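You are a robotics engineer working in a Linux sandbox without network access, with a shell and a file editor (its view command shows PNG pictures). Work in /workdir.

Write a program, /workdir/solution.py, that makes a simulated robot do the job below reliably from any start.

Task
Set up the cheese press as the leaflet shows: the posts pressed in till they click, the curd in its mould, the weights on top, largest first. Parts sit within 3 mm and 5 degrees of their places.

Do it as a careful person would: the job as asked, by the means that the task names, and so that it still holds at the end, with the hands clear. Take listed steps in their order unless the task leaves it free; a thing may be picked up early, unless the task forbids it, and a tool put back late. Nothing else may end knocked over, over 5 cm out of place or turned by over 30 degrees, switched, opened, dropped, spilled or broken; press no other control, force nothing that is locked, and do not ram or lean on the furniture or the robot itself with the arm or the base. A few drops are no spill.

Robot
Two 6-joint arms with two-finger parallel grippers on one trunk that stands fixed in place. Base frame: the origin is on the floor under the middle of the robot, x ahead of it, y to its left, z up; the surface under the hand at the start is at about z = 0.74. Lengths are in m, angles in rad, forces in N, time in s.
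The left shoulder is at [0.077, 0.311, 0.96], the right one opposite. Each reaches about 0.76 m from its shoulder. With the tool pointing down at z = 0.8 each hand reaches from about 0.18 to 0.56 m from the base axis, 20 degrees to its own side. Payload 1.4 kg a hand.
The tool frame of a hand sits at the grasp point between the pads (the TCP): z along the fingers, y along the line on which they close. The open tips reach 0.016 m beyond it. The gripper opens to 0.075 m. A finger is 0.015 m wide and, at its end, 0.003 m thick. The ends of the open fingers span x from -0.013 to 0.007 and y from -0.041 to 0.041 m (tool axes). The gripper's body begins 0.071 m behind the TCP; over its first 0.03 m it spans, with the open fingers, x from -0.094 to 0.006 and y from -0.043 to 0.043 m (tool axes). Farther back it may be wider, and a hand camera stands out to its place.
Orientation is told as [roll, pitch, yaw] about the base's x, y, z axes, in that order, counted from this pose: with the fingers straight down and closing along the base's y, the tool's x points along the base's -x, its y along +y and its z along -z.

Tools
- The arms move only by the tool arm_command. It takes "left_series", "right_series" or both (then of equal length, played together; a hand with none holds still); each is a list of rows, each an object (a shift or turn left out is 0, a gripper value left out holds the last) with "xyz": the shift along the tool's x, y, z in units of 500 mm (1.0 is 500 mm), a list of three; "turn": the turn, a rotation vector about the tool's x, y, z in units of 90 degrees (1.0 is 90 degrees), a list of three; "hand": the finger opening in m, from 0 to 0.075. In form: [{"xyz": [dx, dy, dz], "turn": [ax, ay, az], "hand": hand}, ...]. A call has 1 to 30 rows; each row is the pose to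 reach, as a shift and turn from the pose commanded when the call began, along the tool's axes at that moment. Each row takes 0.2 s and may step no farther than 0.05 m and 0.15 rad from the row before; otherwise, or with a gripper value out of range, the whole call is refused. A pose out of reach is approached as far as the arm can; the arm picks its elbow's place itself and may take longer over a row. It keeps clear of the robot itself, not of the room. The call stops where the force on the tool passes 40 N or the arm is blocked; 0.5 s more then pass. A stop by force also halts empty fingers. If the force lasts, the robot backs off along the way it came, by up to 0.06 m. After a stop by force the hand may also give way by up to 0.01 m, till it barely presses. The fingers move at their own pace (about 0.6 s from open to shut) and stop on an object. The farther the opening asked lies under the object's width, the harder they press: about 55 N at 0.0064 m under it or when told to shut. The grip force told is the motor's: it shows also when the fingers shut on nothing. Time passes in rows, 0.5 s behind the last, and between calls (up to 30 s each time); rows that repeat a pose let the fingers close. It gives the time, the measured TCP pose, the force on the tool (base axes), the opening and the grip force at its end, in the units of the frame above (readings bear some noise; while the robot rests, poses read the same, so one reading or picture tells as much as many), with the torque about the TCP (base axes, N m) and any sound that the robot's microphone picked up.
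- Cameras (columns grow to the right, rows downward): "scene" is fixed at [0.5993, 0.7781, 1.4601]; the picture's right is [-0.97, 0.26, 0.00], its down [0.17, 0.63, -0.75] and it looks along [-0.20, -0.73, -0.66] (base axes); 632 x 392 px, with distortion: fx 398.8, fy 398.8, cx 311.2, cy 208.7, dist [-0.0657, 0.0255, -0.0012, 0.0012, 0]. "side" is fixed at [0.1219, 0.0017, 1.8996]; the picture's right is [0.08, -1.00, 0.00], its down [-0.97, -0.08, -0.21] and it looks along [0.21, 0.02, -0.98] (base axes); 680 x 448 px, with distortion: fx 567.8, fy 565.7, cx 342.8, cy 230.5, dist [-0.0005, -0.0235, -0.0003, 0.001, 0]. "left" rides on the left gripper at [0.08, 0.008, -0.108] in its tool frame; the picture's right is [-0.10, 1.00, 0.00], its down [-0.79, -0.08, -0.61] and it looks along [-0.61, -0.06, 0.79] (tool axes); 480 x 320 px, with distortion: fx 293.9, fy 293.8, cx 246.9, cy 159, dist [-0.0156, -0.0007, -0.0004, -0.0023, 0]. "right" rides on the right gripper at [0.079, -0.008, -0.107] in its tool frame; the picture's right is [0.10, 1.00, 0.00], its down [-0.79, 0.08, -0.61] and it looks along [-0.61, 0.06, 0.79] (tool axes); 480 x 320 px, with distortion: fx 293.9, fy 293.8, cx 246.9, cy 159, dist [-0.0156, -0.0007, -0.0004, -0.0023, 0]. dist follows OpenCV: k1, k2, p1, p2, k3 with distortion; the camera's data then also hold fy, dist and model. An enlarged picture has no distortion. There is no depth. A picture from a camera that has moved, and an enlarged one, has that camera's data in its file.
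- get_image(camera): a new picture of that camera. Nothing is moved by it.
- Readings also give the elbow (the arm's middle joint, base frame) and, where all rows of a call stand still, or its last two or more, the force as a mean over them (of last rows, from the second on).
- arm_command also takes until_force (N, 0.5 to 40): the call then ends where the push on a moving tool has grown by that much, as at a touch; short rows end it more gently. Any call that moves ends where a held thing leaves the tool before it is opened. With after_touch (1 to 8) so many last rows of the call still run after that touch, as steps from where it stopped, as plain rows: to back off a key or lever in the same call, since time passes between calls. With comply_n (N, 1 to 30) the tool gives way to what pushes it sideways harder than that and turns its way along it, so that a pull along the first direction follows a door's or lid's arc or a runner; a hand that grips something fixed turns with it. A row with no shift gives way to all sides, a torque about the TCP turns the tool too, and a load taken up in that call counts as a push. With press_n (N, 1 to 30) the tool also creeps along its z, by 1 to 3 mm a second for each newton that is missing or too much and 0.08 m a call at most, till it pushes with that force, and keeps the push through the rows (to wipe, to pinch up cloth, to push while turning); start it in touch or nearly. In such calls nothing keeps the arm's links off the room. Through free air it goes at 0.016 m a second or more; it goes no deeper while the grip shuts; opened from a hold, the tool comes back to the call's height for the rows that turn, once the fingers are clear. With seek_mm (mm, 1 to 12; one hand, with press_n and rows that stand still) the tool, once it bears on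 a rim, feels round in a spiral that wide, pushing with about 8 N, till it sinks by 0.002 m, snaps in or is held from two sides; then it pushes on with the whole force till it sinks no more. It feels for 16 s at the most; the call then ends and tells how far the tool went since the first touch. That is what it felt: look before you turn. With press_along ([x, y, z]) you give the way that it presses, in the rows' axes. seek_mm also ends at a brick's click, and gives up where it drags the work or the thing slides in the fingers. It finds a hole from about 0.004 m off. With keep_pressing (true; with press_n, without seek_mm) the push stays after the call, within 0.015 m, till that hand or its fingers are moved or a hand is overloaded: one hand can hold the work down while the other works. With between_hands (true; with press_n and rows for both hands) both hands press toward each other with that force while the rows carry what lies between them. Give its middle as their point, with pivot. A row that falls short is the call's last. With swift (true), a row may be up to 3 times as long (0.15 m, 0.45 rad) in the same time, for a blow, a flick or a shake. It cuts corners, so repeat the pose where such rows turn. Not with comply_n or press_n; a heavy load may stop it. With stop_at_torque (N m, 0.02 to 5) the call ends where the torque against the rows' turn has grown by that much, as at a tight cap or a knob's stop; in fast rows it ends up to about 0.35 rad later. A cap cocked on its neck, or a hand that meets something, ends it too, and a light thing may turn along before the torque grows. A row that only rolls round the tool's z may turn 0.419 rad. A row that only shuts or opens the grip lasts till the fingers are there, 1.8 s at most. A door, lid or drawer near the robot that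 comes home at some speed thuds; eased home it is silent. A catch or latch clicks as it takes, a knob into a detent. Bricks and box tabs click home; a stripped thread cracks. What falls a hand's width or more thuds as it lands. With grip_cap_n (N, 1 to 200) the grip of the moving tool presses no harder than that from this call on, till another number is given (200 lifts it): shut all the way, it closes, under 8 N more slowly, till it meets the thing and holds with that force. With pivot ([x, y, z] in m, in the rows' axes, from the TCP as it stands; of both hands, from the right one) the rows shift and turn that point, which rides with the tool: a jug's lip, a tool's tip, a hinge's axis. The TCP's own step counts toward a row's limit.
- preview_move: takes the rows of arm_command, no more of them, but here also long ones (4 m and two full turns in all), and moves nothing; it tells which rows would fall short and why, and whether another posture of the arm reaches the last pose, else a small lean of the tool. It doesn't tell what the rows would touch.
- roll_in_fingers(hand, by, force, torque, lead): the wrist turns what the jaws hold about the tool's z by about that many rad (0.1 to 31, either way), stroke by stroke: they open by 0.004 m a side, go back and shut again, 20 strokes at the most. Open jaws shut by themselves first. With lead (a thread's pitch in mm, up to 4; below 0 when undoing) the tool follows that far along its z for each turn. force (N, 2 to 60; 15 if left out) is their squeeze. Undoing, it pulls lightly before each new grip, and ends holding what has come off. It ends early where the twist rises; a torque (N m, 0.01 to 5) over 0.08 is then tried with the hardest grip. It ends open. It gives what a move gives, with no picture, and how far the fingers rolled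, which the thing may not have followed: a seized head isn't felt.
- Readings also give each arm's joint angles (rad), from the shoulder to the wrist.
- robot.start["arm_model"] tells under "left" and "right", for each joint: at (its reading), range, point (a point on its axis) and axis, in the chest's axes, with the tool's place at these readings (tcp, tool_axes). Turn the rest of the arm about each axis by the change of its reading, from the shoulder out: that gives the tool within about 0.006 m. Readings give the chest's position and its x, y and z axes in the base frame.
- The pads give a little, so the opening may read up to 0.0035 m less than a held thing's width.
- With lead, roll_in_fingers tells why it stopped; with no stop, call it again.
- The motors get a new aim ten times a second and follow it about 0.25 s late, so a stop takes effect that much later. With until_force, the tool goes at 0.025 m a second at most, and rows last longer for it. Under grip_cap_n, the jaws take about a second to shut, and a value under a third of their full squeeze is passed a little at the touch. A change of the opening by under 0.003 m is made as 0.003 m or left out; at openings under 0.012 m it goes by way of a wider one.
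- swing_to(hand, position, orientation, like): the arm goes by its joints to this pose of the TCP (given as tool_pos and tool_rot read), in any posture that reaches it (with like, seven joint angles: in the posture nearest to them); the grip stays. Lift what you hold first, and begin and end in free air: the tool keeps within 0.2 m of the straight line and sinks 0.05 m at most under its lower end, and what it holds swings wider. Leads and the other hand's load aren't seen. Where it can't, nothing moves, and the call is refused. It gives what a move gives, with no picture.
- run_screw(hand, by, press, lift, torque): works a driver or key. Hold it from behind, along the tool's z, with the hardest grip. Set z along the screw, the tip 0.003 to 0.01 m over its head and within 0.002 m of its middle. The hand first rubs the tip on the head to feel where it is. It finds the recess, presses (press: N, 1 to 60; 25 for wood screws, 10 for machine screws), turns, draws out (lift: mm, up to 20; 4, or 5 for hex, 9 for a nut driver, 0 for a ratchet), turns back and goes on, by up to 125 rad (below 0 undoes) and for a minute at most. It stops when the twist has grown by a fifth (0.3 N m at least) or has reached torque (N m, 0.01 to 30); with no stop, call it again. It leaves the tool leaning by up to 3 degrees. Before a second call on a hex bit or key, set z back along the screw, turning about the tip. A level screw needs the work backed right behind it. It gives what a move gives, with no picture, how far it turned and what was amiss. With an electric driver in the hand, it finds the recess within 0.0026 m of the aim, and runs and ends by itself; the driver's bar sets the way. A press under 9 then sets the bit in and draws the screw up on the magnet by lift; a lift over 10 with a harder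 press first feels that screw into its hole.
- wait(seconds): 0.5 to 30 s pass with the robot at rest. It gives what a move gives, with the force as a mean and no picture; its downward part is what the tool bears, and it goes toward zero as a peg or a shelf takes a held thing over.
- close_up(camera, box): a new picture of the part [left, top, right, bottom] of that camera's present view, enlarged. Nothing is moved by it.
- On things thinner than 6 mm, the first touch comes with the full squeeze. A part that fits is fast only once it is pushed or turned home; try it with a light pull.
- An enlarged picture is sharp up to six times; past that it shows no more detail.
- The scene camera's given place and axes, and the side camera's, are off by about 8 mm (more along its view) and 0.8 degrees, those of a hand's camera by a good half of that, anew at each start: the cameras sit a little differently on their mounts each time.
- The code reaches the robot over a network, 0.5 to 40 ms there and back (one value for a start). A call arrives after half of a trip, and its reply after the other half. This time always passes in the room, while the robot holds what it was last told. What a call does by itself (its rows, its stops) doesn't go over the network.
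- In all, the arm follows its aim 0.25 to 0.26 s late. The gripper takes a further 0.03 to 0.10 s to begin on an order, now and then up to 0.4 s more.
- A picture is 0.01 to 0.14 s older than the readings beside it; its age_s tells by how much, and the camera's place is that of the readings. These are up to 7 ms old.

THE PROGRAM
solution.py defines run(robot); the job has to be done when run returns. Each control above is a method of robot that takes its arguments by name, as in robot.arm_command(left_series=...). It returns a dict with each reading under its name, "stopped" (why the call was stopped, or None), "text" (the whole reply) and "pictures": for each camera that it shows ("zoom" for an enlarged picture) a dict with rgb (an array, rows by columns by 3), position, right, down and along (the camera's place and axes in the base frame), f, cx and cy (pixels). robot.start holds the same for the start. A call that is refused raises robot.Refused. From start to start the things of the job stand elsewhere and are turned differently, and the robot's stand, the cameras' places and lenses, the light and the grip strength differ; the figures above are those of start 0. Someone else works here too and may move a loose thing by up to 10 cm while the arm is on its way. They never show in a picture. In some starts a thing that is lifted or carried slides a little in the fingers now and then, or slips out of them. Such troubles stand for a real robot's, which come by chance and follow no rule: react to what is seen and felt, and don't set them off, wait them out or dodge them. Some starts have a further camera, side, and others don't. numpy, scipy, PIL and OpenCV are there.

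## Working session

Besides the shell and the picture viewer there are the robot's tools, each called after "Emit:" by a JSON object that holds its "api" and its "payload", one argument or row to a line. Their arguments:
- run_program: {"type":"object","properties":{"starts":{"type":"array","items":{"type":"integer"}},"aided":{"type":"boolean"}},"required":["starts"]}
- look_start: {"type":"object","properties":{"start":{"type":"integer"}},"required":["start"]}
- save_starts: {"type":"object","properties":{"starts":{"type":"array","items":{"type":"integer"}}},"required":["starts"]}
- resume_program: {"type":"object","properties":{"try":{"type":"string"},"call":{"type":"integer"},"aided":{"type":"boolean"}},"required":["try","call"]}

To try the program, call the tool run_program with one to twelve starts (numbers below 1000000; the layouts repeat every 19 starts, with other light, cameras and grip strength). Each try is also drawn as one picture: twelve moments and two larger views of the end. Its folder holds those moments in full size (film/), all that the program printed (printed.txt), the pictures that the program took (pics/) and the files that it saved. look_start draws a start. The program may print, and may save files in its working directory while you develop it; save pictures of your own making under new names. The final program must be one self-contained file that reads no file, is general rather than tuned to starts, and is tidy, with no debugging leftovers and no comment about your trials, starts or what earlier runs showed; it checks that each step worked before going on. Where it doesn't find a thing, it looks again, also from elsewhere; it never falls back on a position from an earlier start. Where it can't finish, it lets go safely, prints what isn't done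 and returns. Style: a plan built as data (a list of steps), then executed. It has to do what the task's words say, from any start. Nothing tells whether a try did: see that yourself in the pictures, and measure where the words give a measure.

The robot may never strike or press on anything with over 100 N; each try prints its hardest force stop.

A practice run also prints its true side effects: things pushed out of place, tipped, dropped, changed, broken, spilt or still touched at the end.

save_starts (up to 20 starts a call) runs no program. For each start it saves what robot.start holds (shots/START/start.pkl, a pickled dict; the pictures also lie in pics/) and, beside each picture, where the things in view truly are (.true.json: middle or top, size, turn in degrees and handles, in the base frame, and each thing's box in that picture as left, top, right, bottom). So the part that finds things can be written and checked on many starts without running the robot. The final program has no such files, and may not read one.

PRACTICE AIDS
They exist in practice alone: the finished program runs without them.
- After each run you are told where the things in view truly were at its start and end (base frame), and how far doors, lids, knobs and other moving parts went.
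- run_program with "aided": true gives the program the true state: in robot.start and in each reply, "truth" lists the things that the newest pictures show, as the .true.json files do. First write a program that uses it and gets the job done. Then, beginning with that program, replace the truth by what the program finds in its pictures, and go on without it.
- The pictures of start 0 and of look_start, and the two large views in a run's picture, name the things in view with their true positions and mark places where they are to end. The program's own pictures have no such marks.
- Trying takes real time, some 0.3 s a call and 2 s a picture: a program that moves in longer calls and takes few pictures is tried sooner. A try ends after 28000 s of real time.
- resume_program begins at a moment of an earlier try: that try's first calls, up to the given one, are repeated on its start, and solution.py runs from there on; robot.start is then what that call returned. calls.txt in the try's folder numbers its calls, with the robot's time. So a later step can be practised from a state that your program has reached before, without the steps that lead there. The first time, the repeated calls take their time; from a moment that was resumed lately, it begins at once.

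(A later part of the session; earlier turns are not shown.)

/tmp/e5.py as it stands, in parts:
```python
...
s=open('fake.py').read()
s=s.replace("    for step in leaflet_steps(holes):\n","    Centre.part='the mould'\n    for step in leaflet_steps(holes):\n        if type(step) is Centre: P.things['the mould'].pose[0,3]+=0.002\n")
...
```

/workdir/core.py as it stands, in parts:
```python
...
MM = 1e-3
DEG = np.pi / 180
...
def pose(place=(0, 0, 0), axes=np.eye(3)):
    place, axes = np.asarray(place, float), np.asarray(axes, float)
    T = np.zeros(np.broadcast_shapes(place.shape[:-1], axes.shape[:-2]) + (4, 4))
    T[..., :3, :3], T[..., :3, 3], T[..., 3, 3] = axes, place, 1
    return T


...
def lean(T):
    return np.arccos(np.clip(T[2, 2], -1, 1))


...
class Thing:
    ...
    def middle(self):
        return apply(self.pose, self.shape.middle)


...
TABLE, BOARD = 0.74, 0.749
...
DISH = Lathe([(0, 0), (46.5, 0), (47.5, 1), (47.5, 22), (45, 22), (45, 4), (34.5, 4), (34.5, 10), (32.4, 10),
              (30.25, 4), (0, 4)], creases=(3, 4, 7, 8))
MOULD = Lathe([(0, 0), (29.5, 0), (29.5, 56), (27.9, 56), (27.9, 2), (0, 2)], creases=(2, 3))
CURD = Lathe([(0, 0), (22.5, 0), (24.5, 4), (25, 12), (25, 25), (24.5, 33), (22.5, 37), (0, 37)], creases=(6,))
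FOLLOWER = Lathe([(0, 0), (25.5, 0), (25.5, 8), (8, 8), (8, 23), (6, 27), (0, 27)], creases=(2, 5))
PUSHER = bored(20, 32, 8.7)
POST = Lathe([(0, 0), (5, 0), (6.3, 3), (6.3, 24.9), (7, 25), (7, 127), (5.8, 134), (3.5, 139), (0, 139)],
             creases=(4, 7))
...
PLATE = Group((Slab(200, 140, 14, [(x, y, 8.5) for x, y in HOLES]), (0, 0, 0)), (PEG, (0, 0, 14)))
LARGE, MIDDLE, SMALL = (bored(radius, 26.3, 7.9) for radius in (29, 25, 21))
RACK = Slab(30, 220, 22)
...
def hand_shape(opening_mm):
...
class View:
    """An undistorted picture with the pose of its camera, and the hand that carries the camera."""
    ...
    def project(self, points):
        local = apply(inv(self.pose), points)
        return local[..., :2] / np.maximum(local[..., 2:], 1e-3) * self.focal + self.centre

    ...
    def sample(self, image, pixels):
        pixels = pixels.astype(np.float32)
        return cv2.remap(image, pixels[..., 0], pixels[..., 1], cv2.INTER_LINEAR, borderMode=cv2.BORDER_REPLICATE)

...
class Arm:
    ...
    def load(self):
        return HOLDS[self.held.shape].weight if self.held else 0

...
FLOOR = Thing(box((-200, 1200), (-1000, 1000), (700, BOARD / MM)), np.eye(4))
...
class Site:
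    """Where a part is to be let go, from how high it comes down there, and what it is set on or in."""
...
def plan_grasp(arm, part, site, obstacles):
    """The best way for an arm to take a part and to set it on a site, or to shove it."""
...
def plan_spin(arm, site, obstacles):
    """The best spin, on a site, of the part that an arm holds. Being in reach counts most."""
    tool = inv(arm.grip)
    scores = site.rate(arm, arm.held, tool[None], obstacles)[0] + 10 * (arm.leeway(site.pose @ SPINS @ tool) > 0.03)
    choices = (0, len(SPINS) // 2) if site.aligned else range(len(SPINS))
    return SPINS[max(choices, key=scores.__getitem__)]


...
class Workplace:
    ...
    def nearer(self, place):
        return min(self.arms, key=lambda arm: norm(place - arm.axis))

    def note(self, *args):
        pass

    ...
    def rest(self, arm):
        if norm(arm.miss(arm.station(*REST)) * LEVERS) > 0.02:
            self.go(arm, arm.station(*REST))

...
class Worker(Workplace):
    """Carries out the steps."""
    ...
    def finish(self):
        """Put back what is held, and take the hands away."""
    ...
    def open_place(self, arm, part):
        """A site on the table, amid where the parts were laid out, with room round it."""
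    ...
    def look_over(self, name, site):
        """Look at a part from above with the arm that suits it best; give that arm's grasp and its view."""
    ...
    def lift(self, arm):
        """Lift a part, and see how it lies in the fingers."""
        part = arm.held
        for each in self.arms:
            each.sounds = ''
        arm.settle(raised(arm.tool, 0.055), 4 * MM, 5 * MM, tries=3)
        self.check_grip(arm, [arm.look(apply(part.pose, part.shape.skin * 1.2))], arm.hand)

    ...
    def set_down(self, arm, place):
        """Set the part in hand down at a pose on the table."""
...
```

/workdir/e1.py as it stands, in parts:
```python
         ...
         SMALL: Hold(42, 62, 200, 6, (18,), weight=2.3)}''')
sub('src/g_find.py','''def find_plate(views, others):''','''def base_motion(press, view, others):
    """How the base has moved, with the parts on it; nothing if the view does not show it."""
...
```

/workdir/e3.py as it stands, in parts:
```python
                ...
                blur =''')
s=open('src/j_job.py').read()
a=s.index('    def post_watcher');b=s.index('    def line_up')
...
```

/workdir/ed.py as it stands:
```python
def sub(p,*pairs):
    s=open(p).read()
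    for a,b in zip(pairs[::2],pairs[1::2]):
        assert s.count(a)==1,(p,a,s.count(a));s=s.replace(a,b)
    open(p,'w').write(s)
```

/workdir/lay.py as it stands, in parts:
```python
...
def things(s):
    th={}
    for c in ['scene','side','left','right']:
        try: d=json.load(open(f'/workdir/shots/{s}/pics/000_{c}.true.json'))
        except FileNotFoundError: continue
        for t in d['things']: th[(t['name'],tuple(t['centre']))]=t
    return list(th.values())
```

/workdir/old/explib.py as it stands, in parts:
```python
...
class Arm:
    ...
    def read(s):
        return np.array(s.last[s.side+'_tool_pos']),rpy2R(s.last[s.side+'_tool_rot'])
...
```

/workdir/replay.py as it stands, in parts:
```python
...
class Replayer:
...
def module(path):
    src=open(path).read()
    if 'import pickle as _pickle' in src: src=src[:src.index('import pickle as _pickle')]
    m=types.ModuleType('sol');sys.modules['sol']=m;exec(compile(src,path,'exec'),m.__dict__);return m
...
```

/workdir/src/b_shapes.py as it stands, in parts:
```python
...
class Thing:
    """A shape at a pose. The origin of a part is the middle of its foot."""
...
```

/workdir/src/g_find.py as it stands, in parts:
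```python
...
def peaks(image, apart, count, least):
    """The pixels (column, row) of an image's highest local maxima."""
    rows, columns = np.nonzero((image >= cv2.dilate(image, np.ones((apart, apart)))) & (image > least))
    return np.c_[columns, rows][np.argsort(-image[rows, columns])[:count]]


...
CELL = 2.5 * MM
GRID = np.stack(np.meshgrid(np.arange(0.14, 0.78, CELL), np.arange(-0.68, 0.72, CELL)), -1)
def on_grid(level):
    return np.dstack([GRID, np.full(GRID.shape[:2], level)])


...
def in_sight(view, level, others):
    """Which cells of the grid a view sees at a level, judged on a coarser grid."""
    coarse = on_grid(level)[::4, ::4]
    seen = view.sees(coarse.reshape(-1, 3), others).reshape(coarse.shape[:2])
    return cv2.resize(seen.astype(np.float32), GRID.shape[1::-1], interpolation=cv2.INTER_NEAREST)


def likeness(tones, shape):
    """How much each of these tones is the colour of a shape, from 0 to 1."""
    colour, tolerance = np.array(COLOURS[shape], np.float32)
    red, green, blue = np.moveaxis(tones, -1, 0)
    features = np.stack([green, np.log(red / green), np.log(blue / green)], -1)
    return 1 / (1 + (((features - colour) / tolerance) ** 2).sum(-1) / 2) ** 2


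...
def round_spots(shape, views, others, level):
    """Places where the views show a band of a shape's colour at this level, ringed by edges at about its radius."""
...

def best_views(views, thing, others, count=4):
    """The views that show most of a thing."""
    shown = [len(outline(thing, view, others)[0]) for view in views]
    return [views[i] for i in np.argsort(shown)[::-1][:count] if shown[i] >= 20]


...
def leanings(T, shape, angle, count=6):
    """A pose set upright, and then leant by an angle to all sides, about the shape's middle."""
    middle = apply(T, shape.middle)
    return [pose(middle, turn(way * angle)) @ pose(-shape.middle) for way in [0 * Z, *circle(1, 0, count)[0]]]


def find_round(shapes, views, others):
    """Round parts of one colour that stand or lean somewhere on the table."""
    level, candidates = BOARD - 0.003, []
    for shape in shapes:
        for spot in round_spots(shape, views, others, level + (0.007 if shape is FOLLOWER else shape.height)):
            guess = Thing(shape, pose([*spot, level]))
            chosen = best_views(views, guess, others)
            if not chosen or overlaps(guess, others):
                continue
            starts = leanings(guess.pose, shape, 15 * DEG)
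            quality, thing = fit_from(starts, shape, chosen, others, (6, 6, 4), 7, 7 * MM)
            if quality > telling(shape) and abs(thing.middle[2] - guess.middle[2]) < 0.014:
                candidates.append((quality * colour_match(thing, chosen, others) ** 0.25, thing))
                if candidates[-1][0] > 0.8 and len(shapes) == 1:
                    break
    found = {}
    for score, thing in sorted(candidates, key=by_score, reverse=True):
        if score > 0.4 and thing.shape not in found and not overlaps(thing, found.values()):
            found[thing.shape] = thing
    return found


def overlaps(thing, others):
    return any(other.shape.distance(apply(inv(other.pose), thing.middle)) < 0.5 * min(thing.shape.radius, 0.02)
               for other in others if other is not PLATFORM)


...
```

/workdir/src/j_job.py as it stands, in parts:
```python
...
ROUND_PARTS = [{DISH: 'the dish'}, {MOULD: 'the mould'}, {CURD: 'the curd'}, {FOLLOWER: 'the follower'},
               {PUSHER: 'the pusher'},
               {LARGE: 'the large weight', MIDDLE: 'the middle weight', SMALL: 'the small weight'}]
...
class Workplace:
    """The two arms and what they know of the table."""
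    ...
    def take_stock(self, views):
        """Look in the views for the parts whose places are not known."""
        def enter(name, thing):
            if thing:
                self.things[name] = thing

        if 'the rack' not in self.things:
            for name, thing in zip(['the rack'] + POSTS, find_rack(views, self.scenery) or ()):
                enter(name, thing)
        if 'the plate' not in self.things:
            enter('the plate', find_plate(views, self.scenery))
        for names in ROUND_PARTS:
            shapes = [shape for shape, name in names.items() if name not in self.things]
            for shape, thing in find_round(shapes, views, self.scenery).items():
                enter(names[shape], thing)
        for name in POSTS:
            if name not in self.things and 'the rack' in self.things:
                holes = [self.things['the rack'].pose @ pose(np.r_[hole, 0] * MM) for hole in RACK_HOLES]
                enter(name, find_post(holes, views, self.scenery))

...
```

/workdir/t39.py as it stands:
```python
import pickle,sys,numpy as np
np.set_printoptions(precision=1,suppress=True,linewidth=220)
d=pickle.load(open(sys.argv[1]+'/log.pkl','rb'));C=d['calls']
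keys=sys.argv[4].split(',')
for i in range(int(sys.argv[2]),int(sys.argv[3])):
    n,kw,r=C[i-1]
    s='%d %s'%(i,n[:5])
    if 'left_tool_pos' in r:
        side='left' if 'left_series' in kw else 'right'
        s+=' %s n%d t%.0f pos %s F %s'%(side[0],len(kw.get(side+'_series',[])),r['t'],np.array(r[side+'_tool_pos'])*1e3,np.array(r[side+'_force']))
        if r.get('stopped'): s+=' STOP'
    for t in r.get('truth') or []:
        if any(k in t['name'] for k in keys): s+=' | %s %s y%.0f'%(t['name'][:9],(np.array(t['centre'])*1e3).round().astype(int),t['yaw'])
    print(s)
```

```bash
cd /workdir && python t39.py runs/032_start158 846 892 'middle' | cut -c1-170; ls runs/032_start158/pics | grep -E '^(85|87|88|89)' | grep png; grep -H "slipped" runs/0{2[5-9],3}*/printed.txt | sed 's/printed.txt:Trying to//' | cut -c6-140
```

```text
846 arm_c r n26 t1189 pos [ 299.4 -279.9  886.9] F [-0.4 -0.7  0.9] | middle pr [ 348 -322  758] y-140
847 close | middle pr [ 348 -322  758] y-140
848 arm_c r n4 t1190 pos [ 299.4 -279.9  886.9] F [ 0.8 -0.1  1. ] | middle pr [ 348 -322  758] y-140
849 arm_c r n14 t1194 pos [ 347.1 -321.9  824. ] F [1.9 1.2 0.5] | middle pr [ 348 -322  758] y-140
850 close | middle pr [ 348 -322  758] y-140
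851 arm_c r n5 t1195 pos [ 347.2 -319.9  792. ] F [-0.8 -0.1  1.7] | middle pr [ 348 -322  758] y-140
852 arm_c r n4 t1197 pos [ 346.8 -319.3  768. ] F [ 1.6 -0.2 -0.8] | middle pr [ 348 -322  758] y-140
853 arm_c r n3 t1198 pos [ 346.8 -319.4  765.9] F [0.  0.  0.7] | middle pr [ 348 -322  758] y-140
854 close | middle pr [ 348 -322  758] y-140
855 arm_c r n3 t1199 pos [ 346.9 -318.1  765.9] F [1.6 0.1 0.7] | middle pr [ 348 -322  758] y-140
856 arm_c r n4 t1201 pos [ 346.7 -318.2  765.8] F [ 0.2 -1.1 -0.7] | middle pr [ 349 -321  758] y-140
857 arm_c r n6 t1202 pos [ 352.4 -320.6  818. ] F [ 1.   1.  -2.2] STOP | middle pr [ 344 -322  753] y-143
858 swing r n0 t1203 pos [ 352.3 -320.2  817.8] F [ 0.7  0.1 -0.1] | middle pr [ 344 -322  753] y-143
859 arm_c l n4 t1204 pos [233.3 426.1 979.1] F [ 0.5  0.1 -1.2] | middle pr [ 344 -322  753] y-143
860 arm_c r n4 t1206 pos [ 352.3 -320.1  817.6] F [0.3 0.  0.5] | middle pr [ 344 -322  753] y-143
861 arm_c r n7 t1208 pos [ 351.1 -320.5  875.1] F [ 1.6  0.9 -1. ] | middle pr [ 344 -322  753] y-143
862 arm_c r n16 t1212 pos [ 237.3 -417.6  978.7] F [-0.9  0.7 -1.9] | middle pr [ 344 -322  753] y-143
863 arm_c l n16 t1215 pos [411.5  88.5 925.7] F [-4.1  2.5 -1.3] | middle pr [ 344 -322  753] y-143
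864 close | middle pr [ 344 -322  753] y-143
865 arm_c l n16 t1219 pos [236.7 427.1 979.4] F [-0.7 -0.6 -0.9] | middle pr [ 344 -322  753] y-143
866 arm_c r n14 t1223 pos [ 301.1 -362.1  887.6] F [1.6 0.6 1. ] | middle pr [ 344 -322  753] y-143
867 close | middle pr [ 344 -322  753] y-143
868 arm_c r n4 t1225 pos [ 301.4 -361.4  887.7] F [-0.6 -0.1 -0.2] | middle pr [ 344 -322  753] y-143
869 arm_c r n18 t1229 pos [ 341.3 -321.7  816. ] F [-1.5 -0.5  2.3] | middle pr [ 344 -322  753] y-143
870 close | middle pr [ 344 -322  753] y-143
871 arm_c r n6 t1231 pos [ 341.3 -320.3  784.6] F [-0.1 -1.1  1.8] | middle pr [ 344 -322  753] y-143
872 arm_c r n3 t1232 pos [ 338.3 -320.8  782.8] F [0.2 0.4 0.4] | middle pr [ 344 -322  753] y-143
873 arm_c r n6 t1234 pos [ 337.  -320.8  758.2] F [1.1 0.5 2.6] | middle pr [ 344 -322  753] y-143
874 arm_c r n3 t1235 pos [ 336.8 -320.6  757.5] F [-0.7 -0.1  0.4] | middle pr [ 344 -322  753] y-143
875 arm_c r n3 t1236 pos [ 338.2 -320.9  757.9] F [-1.2  0.1  0.4] | middle pr [ 344 -322  753] y-143
876 close | middle pr [ 344 -322  753] y-143
877 arm_c r n3 t1238 pos [ 335.2 -320.7  757.3] F [-0.2  0.1 -0.7] | middle pr [ 344 -322  753] y-143
878 arm_c r n4 t1239 pos [ 334.8 -320.8  757.5] F [ 0.4  0.7 -0.8] | middle pr [ 343 -322  753] y-142
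879 arm_c r n9 t1242 pos [ 332.5 -321.6  808.3] F [-1.   0.6 -4.3] | middle pr [ 340 -323  804] y-142
880 arm_c r n3 t1243 pos [ 333.7 -321.2  811.4] F [-0.2  0.8 -4.5] | middle pr [ 341 -323  807] y-142
881 close | middle pr [ 341 -323  807] y-142
882 arm_c r n30 t1246 pos [ 347.3 -322.3  904.4] F [ 0.  -0.1  0.2] STOP | middle pr [ 311 -338  765] y-66
883 swing r n0 t1246 pos [ 347.3 -322.3  904.5] F [-0.5 -0.2  0.9] | middle pr [ 311 -338  765] y-66
884 arm_c l n4 t1248 pos [236.8 427.1 979.4] F [ 0.4 -0.3  0.3] | middle pr [ 311 -338  765] y-66
885 arm_c r n4 t1249 pos [ 347.3 -322.4  904.5] F [-0.8  0.2  0. ] | middle pr [ 311 -338  765] y-66
886 arm_c r n12 t1252 pos [ 237.4 -416.5  979.4] F [-0.2  1.5 -1.8] | middle pr [ 311 -338  765] y-66
887 arm_c l n16 t1256 pos [415.2  89.2 924.9] F [-3.3  3.  -1.3] | middle pr [ 311 -338  765] y-66
888 close | middle pr [ 311 -338  765] y-66
889 arm_c l n16 t1260 pos [237.9 428.1 979. ] F [3.7 0.5 0.1] | middle pr [ 311 -338  765] y-66
890 arm_c r n7 t1262 pos [ 292.2 -295.3  888.2] F [-1.5 -1.3 -1.2] | middle pr [ 311 -338  765] y-66
891 close | middle pr [ 311 -338  765] y-66
854_zoom.png
855_zoom.png
883_zoom.png
884_zoom.png
891_zoom.png
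892_zoom.png
894_zoom.png
895_zoom.png
898_zoom.png
899_zoom.png
025_start131/printed.txt:the curd: it slipped out of the left hand
026_start94/printed.txt:    raise Trouble(f'it slipped out of the {self.side} hand')
026_start94/printed.txt:<run_path>.Trouble: it slipped out of the left hand
028_start139/printed.txt:the curd: it slipped out of the left hand
028_start145/printed.txt:the dish: it slipped out of the left hand
031_start160/printed.txt:the mould: it slipped out of the left hand
031_start160/printed.txt:the plate: it slipped out of the right hand
031_start177/printed.txt:the middle weight: it slipped out of the right hand
032_start158/ put the middle weight in its place: it slipped out of the right hand.
032_start158/ put the middle weight in its place: it slipped out of the right hand.
032_start177/ put the mould in its place: it slipped out of the left hand.
032_start177/ put the small weight in its place: it slipped out of the right hand.
032_start180/ put the middle weight in its place: it slipped out of the right hand.
```

```bash
cd /workdir && cat replay.py snap.py ed.py build.py; cat src/a_head.py
```

```text
"""Replay a logged run through a solution file. usage: replay(run, sol, hook); fits are recorded in FITS with the call number."""
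import pickle,glob,os,sys,copy,numpy as np,types,cv2
from PIL import Image
class Done(BaseException): pass
class Replayer:
    class Refused(Exception): pass
    def __init__(s,run,until=10**9):
        d=pickle.load(open(f'{run}/log.pkl','rb'));s.start=d['start'];s.log=d['calls'];s.calls=[];s.until=until
        files=sorted(glob.glob(f'{run}/pics/*_zoom.png'),key=lambda f:int(os.path.basename(f).split('_')[0]));k=0
        for name,kw,r in s.log:
            if name=='close_up' and 'pictures' in r: r['pictures']['zoom']['file']=files[k];k+=1
    def __getattr__(s,name):
        def call(**kw):
            i=len(s.calls)
            if i>=min(len(s.log),s.until): raise Done
            n,k,r=s.log[i]
            if n!=name: print('DIVERGED at',i+1,n,name);raise Done
            s.calls.append(0)
            if 'refused' in r: raise s.Refused(r['refused'])
            if n=='close_up':
                p=dict(r['pictures']['zoom']);p['rgb']=np.array(Image.open(p['file']).convert('RGB'));return dict(r,pictures={'zoom':p})
            return r
        return call
def module(path):
    src=open(path).read()
    if 'import pickle as _pickle' in src: src=src[:src.index('import pickle as _pickle')]
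    m=types.ModuleType('sol');sys.modules['sol']=m;exec(compile(src,path,'exec'),m.__dict__);return m
def record(run,sol,until=10**9,since=0):
    m=module(sol);r=Replayer(run,until);F=[];fit=m.fit
    def snap(xs): return [copy.copy(x) for x in xs]
    def spy(things,views,freedoms,others=(),reach=0.005):
        if len(r.calls)<since: return fit(things,views,freedoms,others,reach)
        before=snap(things),snap(views);match=fit(things,views,freedoms,others,reach)
        F.append(dict(call=len(r.calls),who=sys._getframe(1).f_code.co_name,before=before,things=snap(things),views=snap(views),others=snap([o for o in others if o not in things]),q=[match.quality(t) for t in things]));return match
    m.fit=spy
    try: m.run(r)
    except Done: pass
    except Exception as e: print('ended:',repr(e))
    return m,F,r
def paint(m,f,i,scale=1,crop=None):
    v=f['views'][i];im=cv2.resize(v.rgb,None,fx=scale,fy=scale,interpolation=cv2.INTER_CUBIC)
    for t in f['things']:
        for p in m.outline(t,v,f['others']+f['things'])[1]: cv2.circle(im,tuple(np.round(((p+0.5)*scale-0.5)*16).astype(int).tolist()),12,(255,0,255),-1,cv2.LINE_AA,4)
    if crop is not None:
        c=((v.project(crop[0])+.5)*scale).astype(int);h=crop[1];im=np.pad(im,((h,h),(h,h),(0,0)))[c[1]:c[1]+2*h,c[0]:c[0]+2*h]
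    return im
# dump the state before every measure (and the pictures it took) for offline experiments
from replay import *
import multiprocessing as mp
def one(run):
    out='snaps/'+os.path.basename(run)+'.pkl'
    if os.path.exists(out): return
    m=module(run+'/sol.py');r=Replayer(run);S=[];old=m.Worker.measure;look=m.Arm.look;cur=[None]
    names={v:k for k,v in vars(m).items() if k in 'BASE DISH MOULD CURD FOLLOWER PUSHER POST PLATE LARGE MIDDLE SMALL RACK'.split()}
    def spy_look(arm,points=None):
        v=look(arm,points)
        if cur[0] is not None: cur[0]['views'].append((arm.side,r.log[len(r.calls)-1][2]['pictures']['zoom'],arm.joints.copy(),arm.opening))
        return v
    def spy(w,arm,step,reach):
        nm={id(t):k for k,t in w.things.items()}
        s=dict(things={k:(names[t.shape],t.pose.copy()) for k,t in w.things.items()},seated=[nm.get(id(t)) for t in w.seated],step=dict(step.__dict__),reach=reach,side=arm.side,views=[],tries=w.tries,
               arms=[dict({k:copy.deepcopy(getattr(a,k)) for k in 'errors stand drift joints opening grip mount'.split()},held=nm.get(id(a.held))) for a in w.arms])
        cur[0]=s
        try: return old(w,arm,step,reach)
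        finally:
            cur[0]=None;s['call']=len(r.calls);s['truth']=r.log[len(r.calls)-1][2].get('truth');s['after']=w.things[step.part].pose.copy();S.append(s)
    m.Worker.measure=spy;m.Arm.look=spy_look;m.print=lambda *a:None
    try: m.run(r)
    except Done: pass
    pickle.dump(dict(start=r.start,S=S),open(out,'wb'));print(run,len(S),len(r.calls),len(r.log),flush=True)
if __name__=='__main__':
    with mp.Pool(2,maxtasksperchild=1) as P: P.map(one,sorted(sum([glob.glob('runs/'+p+'_*') for p in sys.argv[1:]],[])),1)
def sub(p,*pairs):
    s=open(p).read()
    for a,b in zip(pairs[::2],pairs[1::2]):
        assert s.count(a)==1,(p,a,s.count(a));s=s.replace(a,b)
    open(p,'w').write(s)
import glob,sys
parts=sorted(glob.glob('/workdir/src/[a-y]_*.py'))
text=''.join(open(p).read() for p in parts)
open('/workdir/core.py','w').write(text.rstrip()+'\n')
for extra in sys.argv[1:]: text+='\n\n'+open(extra).read()
open('/workdir/solution.py','w').write(text.rstrip()+'\n')
"""Set up the cheese press in the order that its leaflet shows.

Each arm first calibrates its joints and its camera on the press's base. The
parts are found by fitting their outlines to the hand cameras' pictures. One
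hand then brings a part to its seat while the other watches from the side.
Lengths are in metres and angles in radians; shapes are written in millimetres.
"""
import copy
import itertools
from contextlib import contextmanager, suppress
from dataclasses import dataclass
from functools import lru_cache
from operator import itemgetter

import cv2
import numpy as np
from scipy.optimize import least_squares
from scipy.spatial import ConvexHull
from scipy.spatial.transform import Rotation

MM = 1e-3
DEG = np.pi / 180
X, Y, Z = np.eye(3)
by_score = itemgetter(0)


class Trouble(Exception):
    """A step did not go as it should."""


class NotFound(Trouble):
    """A part is nowhere on the table."""


class NoWay(Trouble):
    """An arm cannot get to a pose without coming too near to something."""


class Stopped(Trouble):
    """An arm met too much force."""


# ---------------------------------------------------------------- poses

def turn(vector):
    """The rotation matrix of a rotation vector, or of each of many."""
    vector = np.asarray(vector, float)
    if vector.ndim == 1:
        return cv2.Rodrigues(vector)[0]
    return Rotation.from_rotvec(vector.reshape(-1, 3)).as_matrix().reshape(vector.shape + (3,))


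def about(axis, angle):
    return turn(np.multiply.outer(angle, axis))


def pose(place=(0, 0, 0), axes=np.eye(3)):
    place, axes = np.asarray(place, float), np.asarray(axes, float)
    T = np.zeros(np.broadcast_shapes(place.shape[:-1], axes.shape[:-2]) + (4, 4))
    T[..., :3, :3], T[..., :3, 3], T[..., 3, 3] = axes, place, 1
    return T


inv = np.linalg.inv


def apply(T, points):
    points = np.asarray(points, float)
    if T.ndim == 2:
        return points @ T[:3, :3].T + T[:3, 3]
    return points @ np.swapaxes(T[..., :3, :3], -1, -2) + T[..., None, :3, 3]


def raised(T, height):
    return pose(np.multiply.outer(height, Z)) @ T


def nudged(T, change):
    """T shifted by change[:3] and turned about its own origin by change[3:]."""
    return pose(T[:3, 3] + change[:3], turn(change[3:]) @ T[:3, :3])


def gap(T, origin):
    """The change that nudges origin to T."""
    turned = Rotation.from_matrix(T[:3, :3] @ origin[:3, :3].T).as_rotvec()
    return np.r_[T[:3, 3] - origin[:3, 3], turned]


def norm(vectors):
    return np.linalg.norm(vectors, axis=-1)


def unit(vector):
    return vector / (norm(vector) + 1e-12)


def swing(start, end):
    """The least rotation that takes one unit vector to another."""
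    axis = np.cross(start, end)
    return turn(unit(axis) * np.arctan2(norm(axis), start @ end))


def lean(T):
    return np.arccos(np.clip(T[2, 2], -1, 1))


def spread(shift, angle):
    """Six standard deviations from millimetres and degrees, each one number or three."""
    return np.r_[np.ones(3) * shift * MM, np.ones(3) * angle * DEG]
```

```bash
cd /workdir && grep -n -B14 -A6 "held back" runs/032_start192/notes.txt | cut -c1-170; echo; grep -n -B12 -A5 "held back" runs/032_start193/notes.txt | cut -c1-170; echo; grep -n -B6 -A8 "not where it was" runs/032_start158/notes.txt | cut -c1-170
```

```text
101-#363 grasp left score 0.86 tilt 45 h 68
102-#366 spot q 0.83 [-1.1 -1.2  0.2] lean 0.0 z 750.5
103-#370 spot q 0.84 [ 0.7  0.2 -0.4] lean 0.0 z 750.2
104-#371 closed 13.0 mm 57.6 N
105-#381 grip q 0.87 [ 0.4 -0.  -4.   0.1  0.1 -0.1] open 13.0
106-#381 meas 52/56 37/39 32/39 0/0 152/154 182/184 hand [ 3.2 -1.9 -3.5] off [-0.4 -2.6 49.5] lean 0.8
107-#388 settled [-0.6 -0.5 -0. ]
108-#390 meas 51/56 40/42 64/67 186/188 hand [-0.4 -0.2 -0.5] off [-0.3  0.3 22.2] lean 0.4
109-#394 caught [ 0.4 -0.9 14.9] [-1.1 -0.3  4.7]
110-#399 settled [-0.2 -0.4 -0.5]
111-#401 meas 51/56 39/42 59/62 188/189 hand [ 0.3 -0.3  0.1] off [ 0.3  0.2 23.2] lean 0.5
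112-#405 caught [ 0.8 -1.5 15.6] [-0.7 -0.6  3.9]
113-#407 settled [-0.5 -0.2 -0.3]
114-#409 meas 52/56 37/42 61/63 187/188 hand [ 0.2 -0.2  0.3] off [ 0.7  0.  23.1] lean 0.2
115:#415 trouble the left hand is held back
116-#420 base [-1.2  0.5  0.  -0.  -0.   1.2]
117-#427 meas 53/56 34/37 32/39 0/0 149/156 180/185 hand [ 0.   0.9 -0.7] off [-1.4  4.1 39.9] lean 0.7
118-#434 settled [-0.8  0.4 -0.6]
119-#436 meas 53/56 36/41 56/60 180/189 hand [0.1 0.2 1.3] off [ 1.6 -0.4 24. ] lean 0.4
120-#442 settled [0.1 0.3 0.2]
121-#444 meas 50/56 35/41 69/73 166/187 hand [-0.2  0.6 -0.7] off [-0.3  0.2 21.6] lean 0.2

109-#402 spot q 0.84 [-1.1 -1.6 -1.4] lean 0.0 z 749.4
110-#407 spot q 0.84 [ 1.7  0.3 -0.3] lean 0.0 z 749.2
111-#408 closed 13.0 mm 49.4 N
112-#411 grip q 0.81 [ 2.3  0.2 -3.7 -0.3  0.2  0.4] open 13.0
113-#418 meas 48/55 35/37 36/39 0/0 137/139 166/167 hand [ 1.8 -1.8 -2.2] off [ 1.3 -1.4 48.6] lean 1.2
114-#421 settled [0.4 0.2 0.4]
115-#423 meas 49/56 38/42 76/77 165/171 hand [-0.5 -1.5  0.4] off [-1.4 -1.2 22.7] lean 0.3
116-#427 settled [-0.6  0.  -0.2]
117-#429 meas 47/55 36/42 76/76 165/170 hand [-1.  -0.5 -0.2] off [-0.6 -0.4 22.6] lean 0.5
118-#433 caught [-0.2 -1.6 14.8] [-2.2  5.2  4.3]
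119-#437 settled [-0.2 -0.5  1. ]
120-#439 meas 48/55 36/42 75/75 164/170 hand [ 0.2 -0.1 -0.2] off [ 0.3  0.6 21.3] lean 0.7
121:#445 trouble the left hand is held back
122-#451 base [-0.1 -0.6 -0.   0.   0.   1.2]
123-#459 meas 45/56 38/41 40/50 0/0 150/150 129/131 hand [-0.4  2.8  2.3] off [-0.3  7.1 41.7] lean 2.2
124-#466 settled [-0.1  0.1 -0.5]
125-#468 meas 44/56 40/51 74/75 129/130 hand [ 1.8 -0.3 -0.6] off [ 1.6  0.5 22.9] lean 0.6
126-#474 settled [-0.4 -0.1 -0. ]

147-#519 down [0.3 0.2 0.9] F [ 4.2 -1.3 -0.3]
148-#521 meas 27/32 21/23 50/59 106/106 13/26 67/70 hand [-2.7  1.1  1.2] off [0.1 0.7 1.2] lean 0.8
149-#525 insp 95/103 33/38 40/41 100/101 19/40 68/70 hand [ 0.  -1.9 -0.9] off [ 0.5 -0.  -1.6] lean 1.7
150-#525 ===== Press post 2
151-#526 grasp left score 0.83 tilt 35 h 68
152-#529 spot q 0.45 [-5.4 -1.6 -0.3] lean 0.0 z 756.2
153:#529 trouble it is not where it was
154-#535 base [-0.  -0.2  0.  -0.   0.   0. ]
155-#536 grasp right score 0.71 tilt 60 h 80
156-#539 spot q 0.76 [-3.4  2.5 -0.1] lean 0.0 z 756.4
157-#544 spot q 0.87 [ 0.3 -0.2 -1. ] lean 0.0 z 755.4
158-#545 closed 12.9 mm 56.8 N
159-#546 pushed 14 [-2.8  3.2 -2.1]
160-#547 pushed 20 [-1.9  3.9 -0.8]
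161-   #548 {'stopped': 'stopped in row 11 (right hand): the arm was blocked; the commanded pose is now the measured one', 'heard': 'snap'}
```

```bash
cd /workdir && python t39.py runs/032_start192 386 418 'XX' | cut -c1-100; sed -n 127,136p runs/032_start193/notes.txt | cut -c1-160;  sed -n 122,130p runs/032_start192/notes.txt | cut -c1-160; grep -c caught runs/03[12]*/notes.txt | tr '\n' ' '; grep -h -B30 caught runs/03[12]*/notes.txt | grep -E "=====|caught" | cut -c1-80
```

```text
386 arm_c l n3 t532 pos [505.  -65.2 841.7] F [ 0.7 -0.9 -1. ]
387 arm_c l n3 t534 pos [505.  -65.1 841.6] F [-0.1  0.6 -1.1]
388 arm_c l n3 t535 pos [505.2 -65.1 842.7] F [-1.8  1.7 -1.1]
389 close
390 close
391 arm_c l n3 t536 pos [506.4 -64.5 841.7] F [-2.   1.6 -0.3]
392 arm_c l n3 t537 pos [505.9 -65.8 838.4] F [-5.6  4.1  0.1]
393 arm_c l n3 t538 pos [505.7 -66.2 836. ] F [0.1 0.  1.6]
394 arm_c l n3 t540 pos [506.  -65.9 835.6] F [-1.1 -0.3  4.7]
395 arm_c l n3 t541 pos [505.8 -64.1 837.3] F [ 0.   0.2 -2. ]
396 arm_c l n3 t542 pos [505.  -63.7 841.2] F [-0.6  0.  -2. ]
397 arm_c l n3 t543 pos [507.1 -66.1 846. ] F [ 0.   0.1 -1.1]
398 arm_c l n3 t544 pos [506.7 -66.4 845.8] F [ 1.1 -0.6 -0.3]
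399 arm_c l n3 t545 pos [506.4 -65.5 843.9] F [ 1.  -2.1 -0.9]
400 close
401 close
402 arm_c l n3 t547 pos [506.4 -65.6 841.5] F [ 0.8 -1.3 -0.5]
403 arm_c l n3 t548 pos [506.  -65.9 839. ] F [-1.8  1.  -0.6]
404 arm_c l n3 t549 pos [506.2 -66.  837.5] F [ 0.5 -0.6  1.5]
405 arm_c l n3 t550 pos [505.6 -66.2 836.3] F [-0.7 -0.6  3.9]
406 arm_c l n3 t551 pos [505.6 -64.2 840.2] F [-1.3  1.2 -2.9]
407 arm_c l n3 t552 pos [506.1 -66.  844.4] F [ 1.3 -0.5 -0.4]
408 close
409 close
410 arm_c l n3 t554 pos [507.1 -66.  843.7] F [-1.   0.2  1.2]
411 arm_c l n3 t555 pos [505.3 -65.5 839.6] F [ 1.9 -1.4 -1. ]
412 arm_c l n3 t556 pos [505.2 -65.6 837. ] F [ 1.   0.2 -0.8]
413 arm_c l n3 t557 pos [506.4 -65.1 835.9] F [-0.4  0.2  2.8]
414 arm_c l n3 t558 pos [506.3 -65.  835.9] F [ 1.3 -1.9  3.1]
415 arm_c l n3 t559 pos [505.6 -65.7 835.1] F [-2.3  0.8  7.6]
416 arm_c l n7 t561 pos [503.1 -61.6 883.5] F [-1.2  0.3 -2.4]
417 arm_c r n13 t564 pos [ 239.2 -427.6  980.4] F [-1.4  1.1 -1.7]
#476 meas 41/57 50/52 78/79 126/128 hand [-1.4 -1.6 -0.6] off [-0.6 -0.5 22.4] lean 0.8
#482 down [0.5 0.5 0.6] F [-0.1  1.4  0.7]
#484 meas 32/37 25/34 93/93 113/114 hand [-0.9 -0.6  0.3] off [ 0.1 -0.4  1.9] lean 0.4
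#488 insp 81/86 88/102 7/7 138/140 hand [-1.1  2.6  0.7] off [-0.2  0.9  0.7] lean 0.2
#488 ===== Press post 1
#490 grasp right score 0.95 tilt 10 h 80
#493 spot q 0.74 [ 2.7  1.7 -0.3] lean 0.1 z 756.2
#497 spot q 0.76 [0.8 0.8 0.1] lean 0.0 z 756.2
#500 closed 13.0 mm 50.0 N
#501 pushed 14 [4.4 1.4 0.6]
#450 down [-0.5  1.1  0.5] F [-4.8  4.2 -0.4]
#452 meas 35/39 22/27 75/77 154/183 hand [-0.7 -1.4  3.9] off [-1.  -0.2  4.3] lean 0.5
#456 insp 75/79 40/45 6/6 187/193 hand [-1.2  1.6 -1.6] off [ 1.9  0.6 -0.2] lean 0.1
#456 ===== Press post 1
#458 grasp right score 0.88 tilt 25 h 80
#461 spot q 0.75 [ 1.3 -1.3 -0.3] lean 0.0 z 756.2
#465 spot q 0.83 [-1.2  0.1 -0.3] lean 0.0 z 756.0
#467 closed 13.0 mm 58.1 N
#468 pushed 14 [-0.8 -2.1 -1.3]
runs/031_start158/notes.txt:7 runs/031_start160/notes.txt:0 runs/031_start177/notes.txt:1 runs/031_start179/notes.txt:0 runs/031_start180/notes.txt:3 runs/031_start181/notes.txt:1 runs/031_start182/notes.txt:0 runs/031_start183/notes.txt:0 runs/031_start184/notes.txt:0 runs/031_start185/notes.txt:0 runs/031_start187/notes.txt:0 runs/031_start188/notes.txt:0 runs/032_start158/notes.txt:2 runs/032_start177/notes.txt:3 runs/032_start180/notes.txt:0 runs/032_start183/notes.txt:0 runs/032_start186/notes.txt:0 runs/032_start189/notes.txt:0 runs/032_start190/notes.txt:0 runs/032_start192/notes.txt:3 runs/032_start193/notes.txt:2 runs/032_start194/notes.txt:0 runs/032_start195/notes.txt:1 runs/032_start197/notes.txt:0 #236 ===== Put the follower
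#266 caught [ 6.4 -5.5 15.1] [ 3.6 -2.5  3.5]
#294 ===== Put the pusher
#342 ===== Put post 1
#375 caught [ 1.4 -0.9 14.5] [-2.9  1.7  3.4]
#386 caught [ 1.5 -0.8 17.1] [ 1.5 -2.2  2.2]
#405 ===== Press post 1
#426 ===== Put post 2
#459 caught [-0.1 -0.7 15.6] [-3.7  1.5  3. ]
#561 ===== Press post 3
#587 ===== Put post 4
#625 caught [ 1.7 -0.3 15.7] [-1.1  0.3  2.6]
#634 caught [ 5.9 -1.6 18.4] [-1.7 -0.2  2. ]
#646 caught [ 0.8 -0.3 15.7] [-2.3  1.9  4.6]
#480 ===== Press post 2
#498 ===== Put post 3
#535 caught [ 1.2 -0.3 15.8] [ 3.8 -2.6  3.1]
#394 ===== Press post 1
#411 ===== Put post 2
#447 caught [ 0.8 -2.1 17.4] [-0.5  0.1  5.6]
#464 caught [ 1.4 -1.9 17.3] [-0.8 -0.5  8.9]
#480 caught [ 0.9 -2.8 17.8] [ 2.4 -2.7  4.2]
#431 ===== Press post 1
#448 ===== Put post 2
#476 caught [-0.6 -0.2 14. ] [-1.8  0.1  7.4]
#393 ===== Put post 1
#438 caught [ 2.3 -1.2 22.3] [-0.7 -0.3  1.1]
#616 ===== Press post 3
#631 ===== Put post 4
#662 caught [ 0.3 -0.6 14.8] [-2.5  1.7  8.3]
#392 ===== Put post 1
#444 caught [ 2.6 -1.3 16.6] [-0.7 -1.2  3.3]
#557 ===== Put post 3
#613 ===== Press post 3
#626 ===== Put post 4
#653 caught [-0.2  0.2 14.5] [-3.   2.   8.1]
#662 caught [ 2.8 -1.5 18.1] [-0.1  0.6  6.1]
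#318 ===== Put the pusher
#360 ===== Put post 1
#394 caught [ 0.4 -0.9 14.9] [-1.1 -0.3  4.7]
#405 caught [ 0.8 -1.5 15.6] [-0.7 -0.6  3.9]
#456 ===== Press post 1
#471 ===== Put post 2
#503 caught [-0.4 -0.6 14.7] [-2.2  3.2  4.7]
#345 ===== Put the pusher
#396 ===== Put post 1
#433 caught [-0.2 -1.6 14.8] [-2.2  5.2  4.3]
#544 ===== Press post 2
#560 ===== Put post 3
#599 caught [ 1.2 -0.9 19.5] [ 1.3 -0.8  3.8]
#273 ===== Put the pusher
#315 ===== Put post 1
#366 caught [ 1.2 -1.1 14.2] [-0.7  0.8  2.6]
```

```bash
cd /workdir && cat > t41.py <<'E'
import pickle,sys,glob,numpy as np,re
np.set_printoptions(precision=0,suppress=True,linewidth=220)
KEY={'dish':'whey','mould':'mould','curd':'curd','follower':'follo','pusher':'pushe','plate':'pressing','large':'large','middle':'middl','small':'small','post':'post'}
for run in sorted(sum([glob.glob('runs/'+p+'_*') for p in sys.argv[1:]],[])):
    try: L=open(run+'/notes.txt').read().split('\n')
    except: continue
    if not any('slipped' in l for l in L): continue
    C=pickle.load(open(run+'/log.pkl','rb'))['calls'];step=None;closed=0
    for l in L:
        if '=====' in l: step=l.split('=====')[1]
        if ' closed ' in l: closed=int(l.split()[0][1:])
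        if 'trouble it slipped' in l:
            n=int(l.split()[0][1:]);side=l.split()[-2]
            k=[v for a,v in KEY.items() if a in step][0]
            def tr(i,way):
                for j in range(i,i+way*40,way):
                    for t in (C[j][2].get('truth') or []) if j<len(C) else []:
                        if k in t['name']: return np.array(t['centre'])*1e3
            def tool(i):
                for j in range(i,0,-1):
                    if side+'_tool_pos' in C[j][2]: return np.array(C[j][2][side+'_tool_pos'])*1e3,C[j][2]['t']
            print(run[5:],step,'#%d..%d'%(closed,n),'from',tool(closed-1)[0],'to',tool(n-1)[0],'dt %.1f'%(tool(n-1)[1]-tool(closed-1)[1]),'part',tr(closed-1,-1),'->',tr(n+3,1),[C[j][2].get('heard') for j in range(n-3,n) if C[j][2].get('heard')])
E
python t41.py 02[5-9] 03?
```

```text
025_start131  Put the curd #179..180 from [461. 362. 777.] to [459. 360. 826.] dt 1.5 part [463. 360. 759.] -> [456. 359. 758.] []
028_start139  Put the curd #210..211 from [521. 178. 784.] to [521. 179. 833.] dt 2.5 part [524. 179. 767.] -> [517. 183. 767.] []
028_start145  Put the dish #97..98 from [239. 212. 778.] to [238. 214. 831.] dt 2.6 part [223. 181. 760.] -> [230. 204. 760.] []
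031_start160  Put the mould #141..146 from [482. 197. 795.] to [479. 182. 880.] dt 5.7 part [480. 198. 777.] -> [479. 199. 777.] []
031_start160  Put the plate #634..638 from [ 562. -337.  815.] to [ 570. -338.  948.] dt 4.8 part [ 562. -335.  799.] -> [ 562. -335.  799.] []
031_start177  Put the middle weight #764..766 from [ 345. -318.  764.] to [ 349. -320.  812.] dt 2.8 part [ 347. -322.  758.] -> [ 343. -322.  753.] []
032_start158  Put the middle weight #856..858 from [ 347. -318.  766.] to [ 352. -320.  818.] dt 2.2 part [ 349. -321.  758.] -> [ 344. -322.  753.] []
032_start158  Put the middle weight #878..883 from [ 335. -321.  758.] to [ 347. -322.  904.] dt 7.1 part [ 343. -322.  753.] -> [ 311. -338.  765.] ['thud']
032_start177  Put the mould #143..145 from [530. 195. 794.] to [530. 196. 843.] dt 4.0 part [531. 196. 777.] -> [529. 196. 777.] []
032_start177  Put the small weight #889..891 from [ 431. -172.  766.] to [ 437. -170.  821.] dt 2.2 part [ 438. -167.  762.] -> [ 427. -170.  762.] []
032_start180  Put the middle weight #649..651 from [ 205. -291.  775.] to [ 198. -292.  821.] dt 2.2 part [ 205. -288.  760.] -> [ 208. -288.  761.] []
```

```bash
cd /workdir && cat > p1.py <<'E'
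from ed import sub
sub('src/g_find.py',
'''def best_views(views''','''def colour_spots(shape, views, others, level):
    """Places where the views agree on a patch of a shape's colour at this level, of about its size."""
    total, weight = 0, 0.5
    for view in views:
        seen = in_sight(view, level, others)
        total = total + seen * likeness(view.sample(view.tones, view.project(on_grid(level))), shape)
        weight = weight + seen
    inner, outer = (cv2.GaussianBlur(total / weight, (0, 0), share * shape.radius / CELL) for share in (0.4, 1.2))
    return [GRID[row, column] for column, row in peaks(inner - outer, int(shape.radius / CELL) * 2 + 1, 5, 0.03)]


def best_views(views''',
'''def find_round(shapes, views, others):
    """Round parts of one colour that stand or lean somewhere on the table."""
    level, candidates = BOARD - 0.003, []
    for shape in shapes:
        for spot in round_spots(shape, views, others, level + (0.007 if shape is FOLLOWER else shape.height)):
            guess = Thing(shape, pose([*spot, level]))
            chosen = best_views(views, guess, others)
            if not chosen or overlaps(guess, others):
                continue
            starts = leanings(guess.pose, shape, 15 * DEG)
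            quality''','''def standing(shape, views, others):
    """For each place where a round part may stand or lean, the poses to fit it from."""
    level = BOARD - 0.003
    for spot in round_spots(shape, views, others, level + (0.007 if shape is FOLLOWER else shape.height)):
        yield leanings(pose([*spot, level]), shape, 15 * DEG)


def lying(shape, views, others):
    """The same for a part that has fallen on its side. If its ends are alike, the one near the robot is its top."""
    level = BOARD - 0.004 + shape.radius
    for spot in colour_spots(shape, views, others, level) if shape.height > shape.radius * 0.8 else ():
        starts = leanings(pose([*spot, level] - shape.middle), shape, 90 * DEG, 14)[1:]
        yield [T for T in starts if shape is MOULD or T[0, 2] < 0]


def find_round(shapes, views, others, attitude):
    """Round parts of one colour that are somewhere on the table, standing or lying."""
    candidates = []
    for shape in shapes:
        for starts in attitude(shape, views, others):
            guess = Thing(shape, starts[0])
            chosen = best_views(views, guess, others)
            if not chosen or overlaps(guess, others):
                continue
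            quality''')
sub('src/j_job.py',
'''        for names in ROUND_PARTS:
            shapes = [shape for shape, name in names.items() if name not in self.things]
            for shape, thing in find_round(shapes, views, self.scenery).items():''',
'''        for attitude, names in itertools.product((standing, lying), ROUND_PARTS):
            shapes = [shape for shape, name in names.items() if name not in self.things]
            for shape, thing in find_round(shapes, views, self.scenery, attitude).items():''')
E
PYTHONPATH=. python p1.py && python build.py && grep -n "def circle" -A6 src/b_shapes.py && cat > l1.py <<'E'
# replay a run till each search; dump the views and things for offline finder tests
from replay import *
run=sys.argv[1]
m=module(run+'/sol.py');r=Replayer(run);S=[];old=m.Workplace.take_stock
names={v:k for k,v in vars(m).items() if k in 'BASE DISH MOULD CURD FOLLOWER PUSHER POST PLATE LARGE MIDDLE SMALL RACK'.split()}
def spy(w,views):
    tr={}
    for c in r.log[max(0,len(r.calls)-12):len(r.calls)]:
        for t in c[2].get('truth') or []: tr[t['name']]=t['centre']
    S.append(dict(call=len(r.calls),truth=tr,things={k:(names[t.shape],t.pose.copy()) for k,t in w.things.items()},views=[dict(rgb=v.rgb,f=v.focal,c=v.centre,pose=v.pose,mount=v.mount) for v in views]))
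    return old(w,views)
m.Workplace.take_stock=spy;m.print=lambda *a:None
try: m.run(r)
except Done: pass
pickle.dump(S,open('snaps/stock_'+os.path.basename(run)+'.pkl','wb'));print([(s['call'],len(s['views'])) for s in S])
E
OMP_NUM_THREADS=1 python l1.py runs/032_start158
```

```text
5:def circle(radius, height, count, centre=(0, 0)):
6-    angle = (np.arange(count) + 0.5) * 2 * np.pi / count
7-    outward = np.c_[np.cos(angle), np.sin(angle), np.zeros(count)]
8-    return outward * radius + [*centre, height], outward
9-
10-
11-def line(start, end, step):
DIVERGED at 239 close_up arm_command
[(86, 24)]
```

```bash
cd /workdir && cat force.py; sed -i "s|^m=module(run+'/sol.py');r=Replayer|m=module(run+'/sol.py')\nif '032_' in run: exec(open('force.py').read(),m.__dict__)\nr=Replayer|" l1.py; OMP_NUM_THREADS=1 python l1.py runs/032_start158
cat > l2.py <<'E'
from replay import *
import time
np.set_printoptions(precision=0,suppress=True,linewidth=200)
m=module('core.py')
NAME={'DISH':'the dish','MOULD':'the mould','CURD':'the curd','FOLLOWER':'the follower','PUSHER':'the pusher','LARGE':'the large weight','MIDDLE':'the middle weight','SMALL':'the small weight'}
KEY={'DISH':'whey','MOULD':'mould','CURD':'curd','FOLLOWER':'follo','PUSHER':'pushe','LARGE':'large','MIDDLE':'middl','SMALL':'small'}
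def views_of(s):
    out=[]
    for d in s['views']:
        v=m.View(dict(rgb=d['rgb'],f=d['f'],cx=d['c'][0],cy=d['c'][1],right=[1,0,0],down=[0,1,0],along=[0,0,1],position=[0,0,0]));v.pose=d['pose'];v.mount=d['mount'];v.hand=m.hand_shape(75);out.append(v)
    return out
if __name__=='__main__':
  for f in sys.argv[1:]:
    for s in pickle.load(open(f,'rb'))[1:]:
        V=views_of(s);others=[m.PLATFORM]+[m.Thing(getattr(m,a),T) for a,T in s['things'].values()]
        for k,n in NAME.items():
            if n in s['things']: continue
            sh=getattr(m,k);t=time.time();tr=[np.array(c)*1e3 for a,c in s['truth'].items() if KEY[k] in a]
            print(f[-12:-4],s['call'],len(V),k,'truth',*tr,'spots',*[np.array(x)*1e3 for x in m.colour_spots(sh,V,others,m.BOARD-0.004+sh.radius)])
            for att in (m.standing,m.lying):
                r=m.find_round([sh],V,others,att).get(sh)
                print('    ',att.__name__,r and (r.middle*1e3,round(m.lean(r.pose)/m.DEG),r.pose[:2,2]*10),'%.1fs'%(time.time()-t))
E
OMP_NUM_THREADS=1 python l2.py snaps/stock_032_start158.pkl
```

```text
_ls = leaflet_steps
def leaflet_steps(h): return [Centre(s.put, s.load, 0) if type(s) is Centre else s for s in _ls(h)]
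[(86, 24), (897, 3), (904, 6), (955, 24), (1005, 24)]
start158 897 3 MIDDLE truth [ 311. -338.  765.] spots [645.  50.] [ 323. -345.] [545. 145.] [ 458. -265.] [708.  10.]
     standing None 1.6s
     lying (array([ 316., -342.,  766.]), 89, array([-9., -4.])) 2.4s
start158 904 6 MIDDLE truth [ 311. -338.  765.] spots [ 320. -350.] [645.  50.] [545. 145.] [708.  10.] [640. -78.]
     standing None 3.7s
     lying (array([ 317., -341.,  767.]), 90, array([-9., -4.])) 4.6s
start158 955 24 MIDDLE truth [ 311. -338.  765.] spots [ 320. -343.] [185. 100.] [ 735. -103.] [ 190. -100.] [198. 160.]
     standing None 4.8s
     lying (array([ 315., -341.,  769.]), 90, array([-9., -4.])) 6.5s
start158 1005 24 MIDDLE truth [ 311. -338.  765.] spots [ 318. -348.] [748. 140.] [630. -30.] [273. 692.] [373. 680.]
     standing None 6.0s
     lying (array([ 316., -342.,  767.]), 89, array([-9., -4.])) 8.3s
```

```bash
cd /workdir && cat > lay.py <<'E'
_do = Worker.do
_rng = np.random.default_rng()
def _lay_do(self, step):
    if type(step) is Put and step.part in ('the mould', 'the curd', 'the pusher', 'the large weight', 'the middle weight', 'the small weight'):
        try:
            part = self.things[step.part]; arm = self.nearer(part.place)
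            place = self.open_place(arm, part).pose[:3, 3]
            sites = [Site(T, 0.05, [FLOOR]) for T in leanings(pose(place + Z * (part.shape.radius + MM) - part.shape.middle), part.shape, 90 * DEG, 8)[1:]]
            for s in sites: s.watched = False
            scores = np.array([plan_grasp(arm, part, s, self.obstacles).score for s in sites])
            site = sites[np.argmax(np.minimum(scores, 0.3) + 0.1 * _rng.random(8))]
            self.note('LAY', scores * 10, site.pose[:3, 2] * 10)
            grasp, view = self.look_over(step.part, site); part = self.things[step.part]
            self.grasp(grasp, part, view); self.lift(grasp.arm)
            self.set_down(grasp.arm, site.pose @ plan_spin(grasp.arm, site, self.obstacles))
            self.rest(grasp.arm)
            part.pose = pose(np.r_[part.middle[:2] + _rng.uniform(-0.02, 0.02, 2), BOARD])
            self.note('LAID', step.part)
        except Trouble as e:
            self.note('LAYFAIL', str(e)); self.finish()
    return _do(self, step)
Worker.do = _lay_do
E
python build.py devlog.py lay.py && python -c "import solution"
```

```text
(no output)
```

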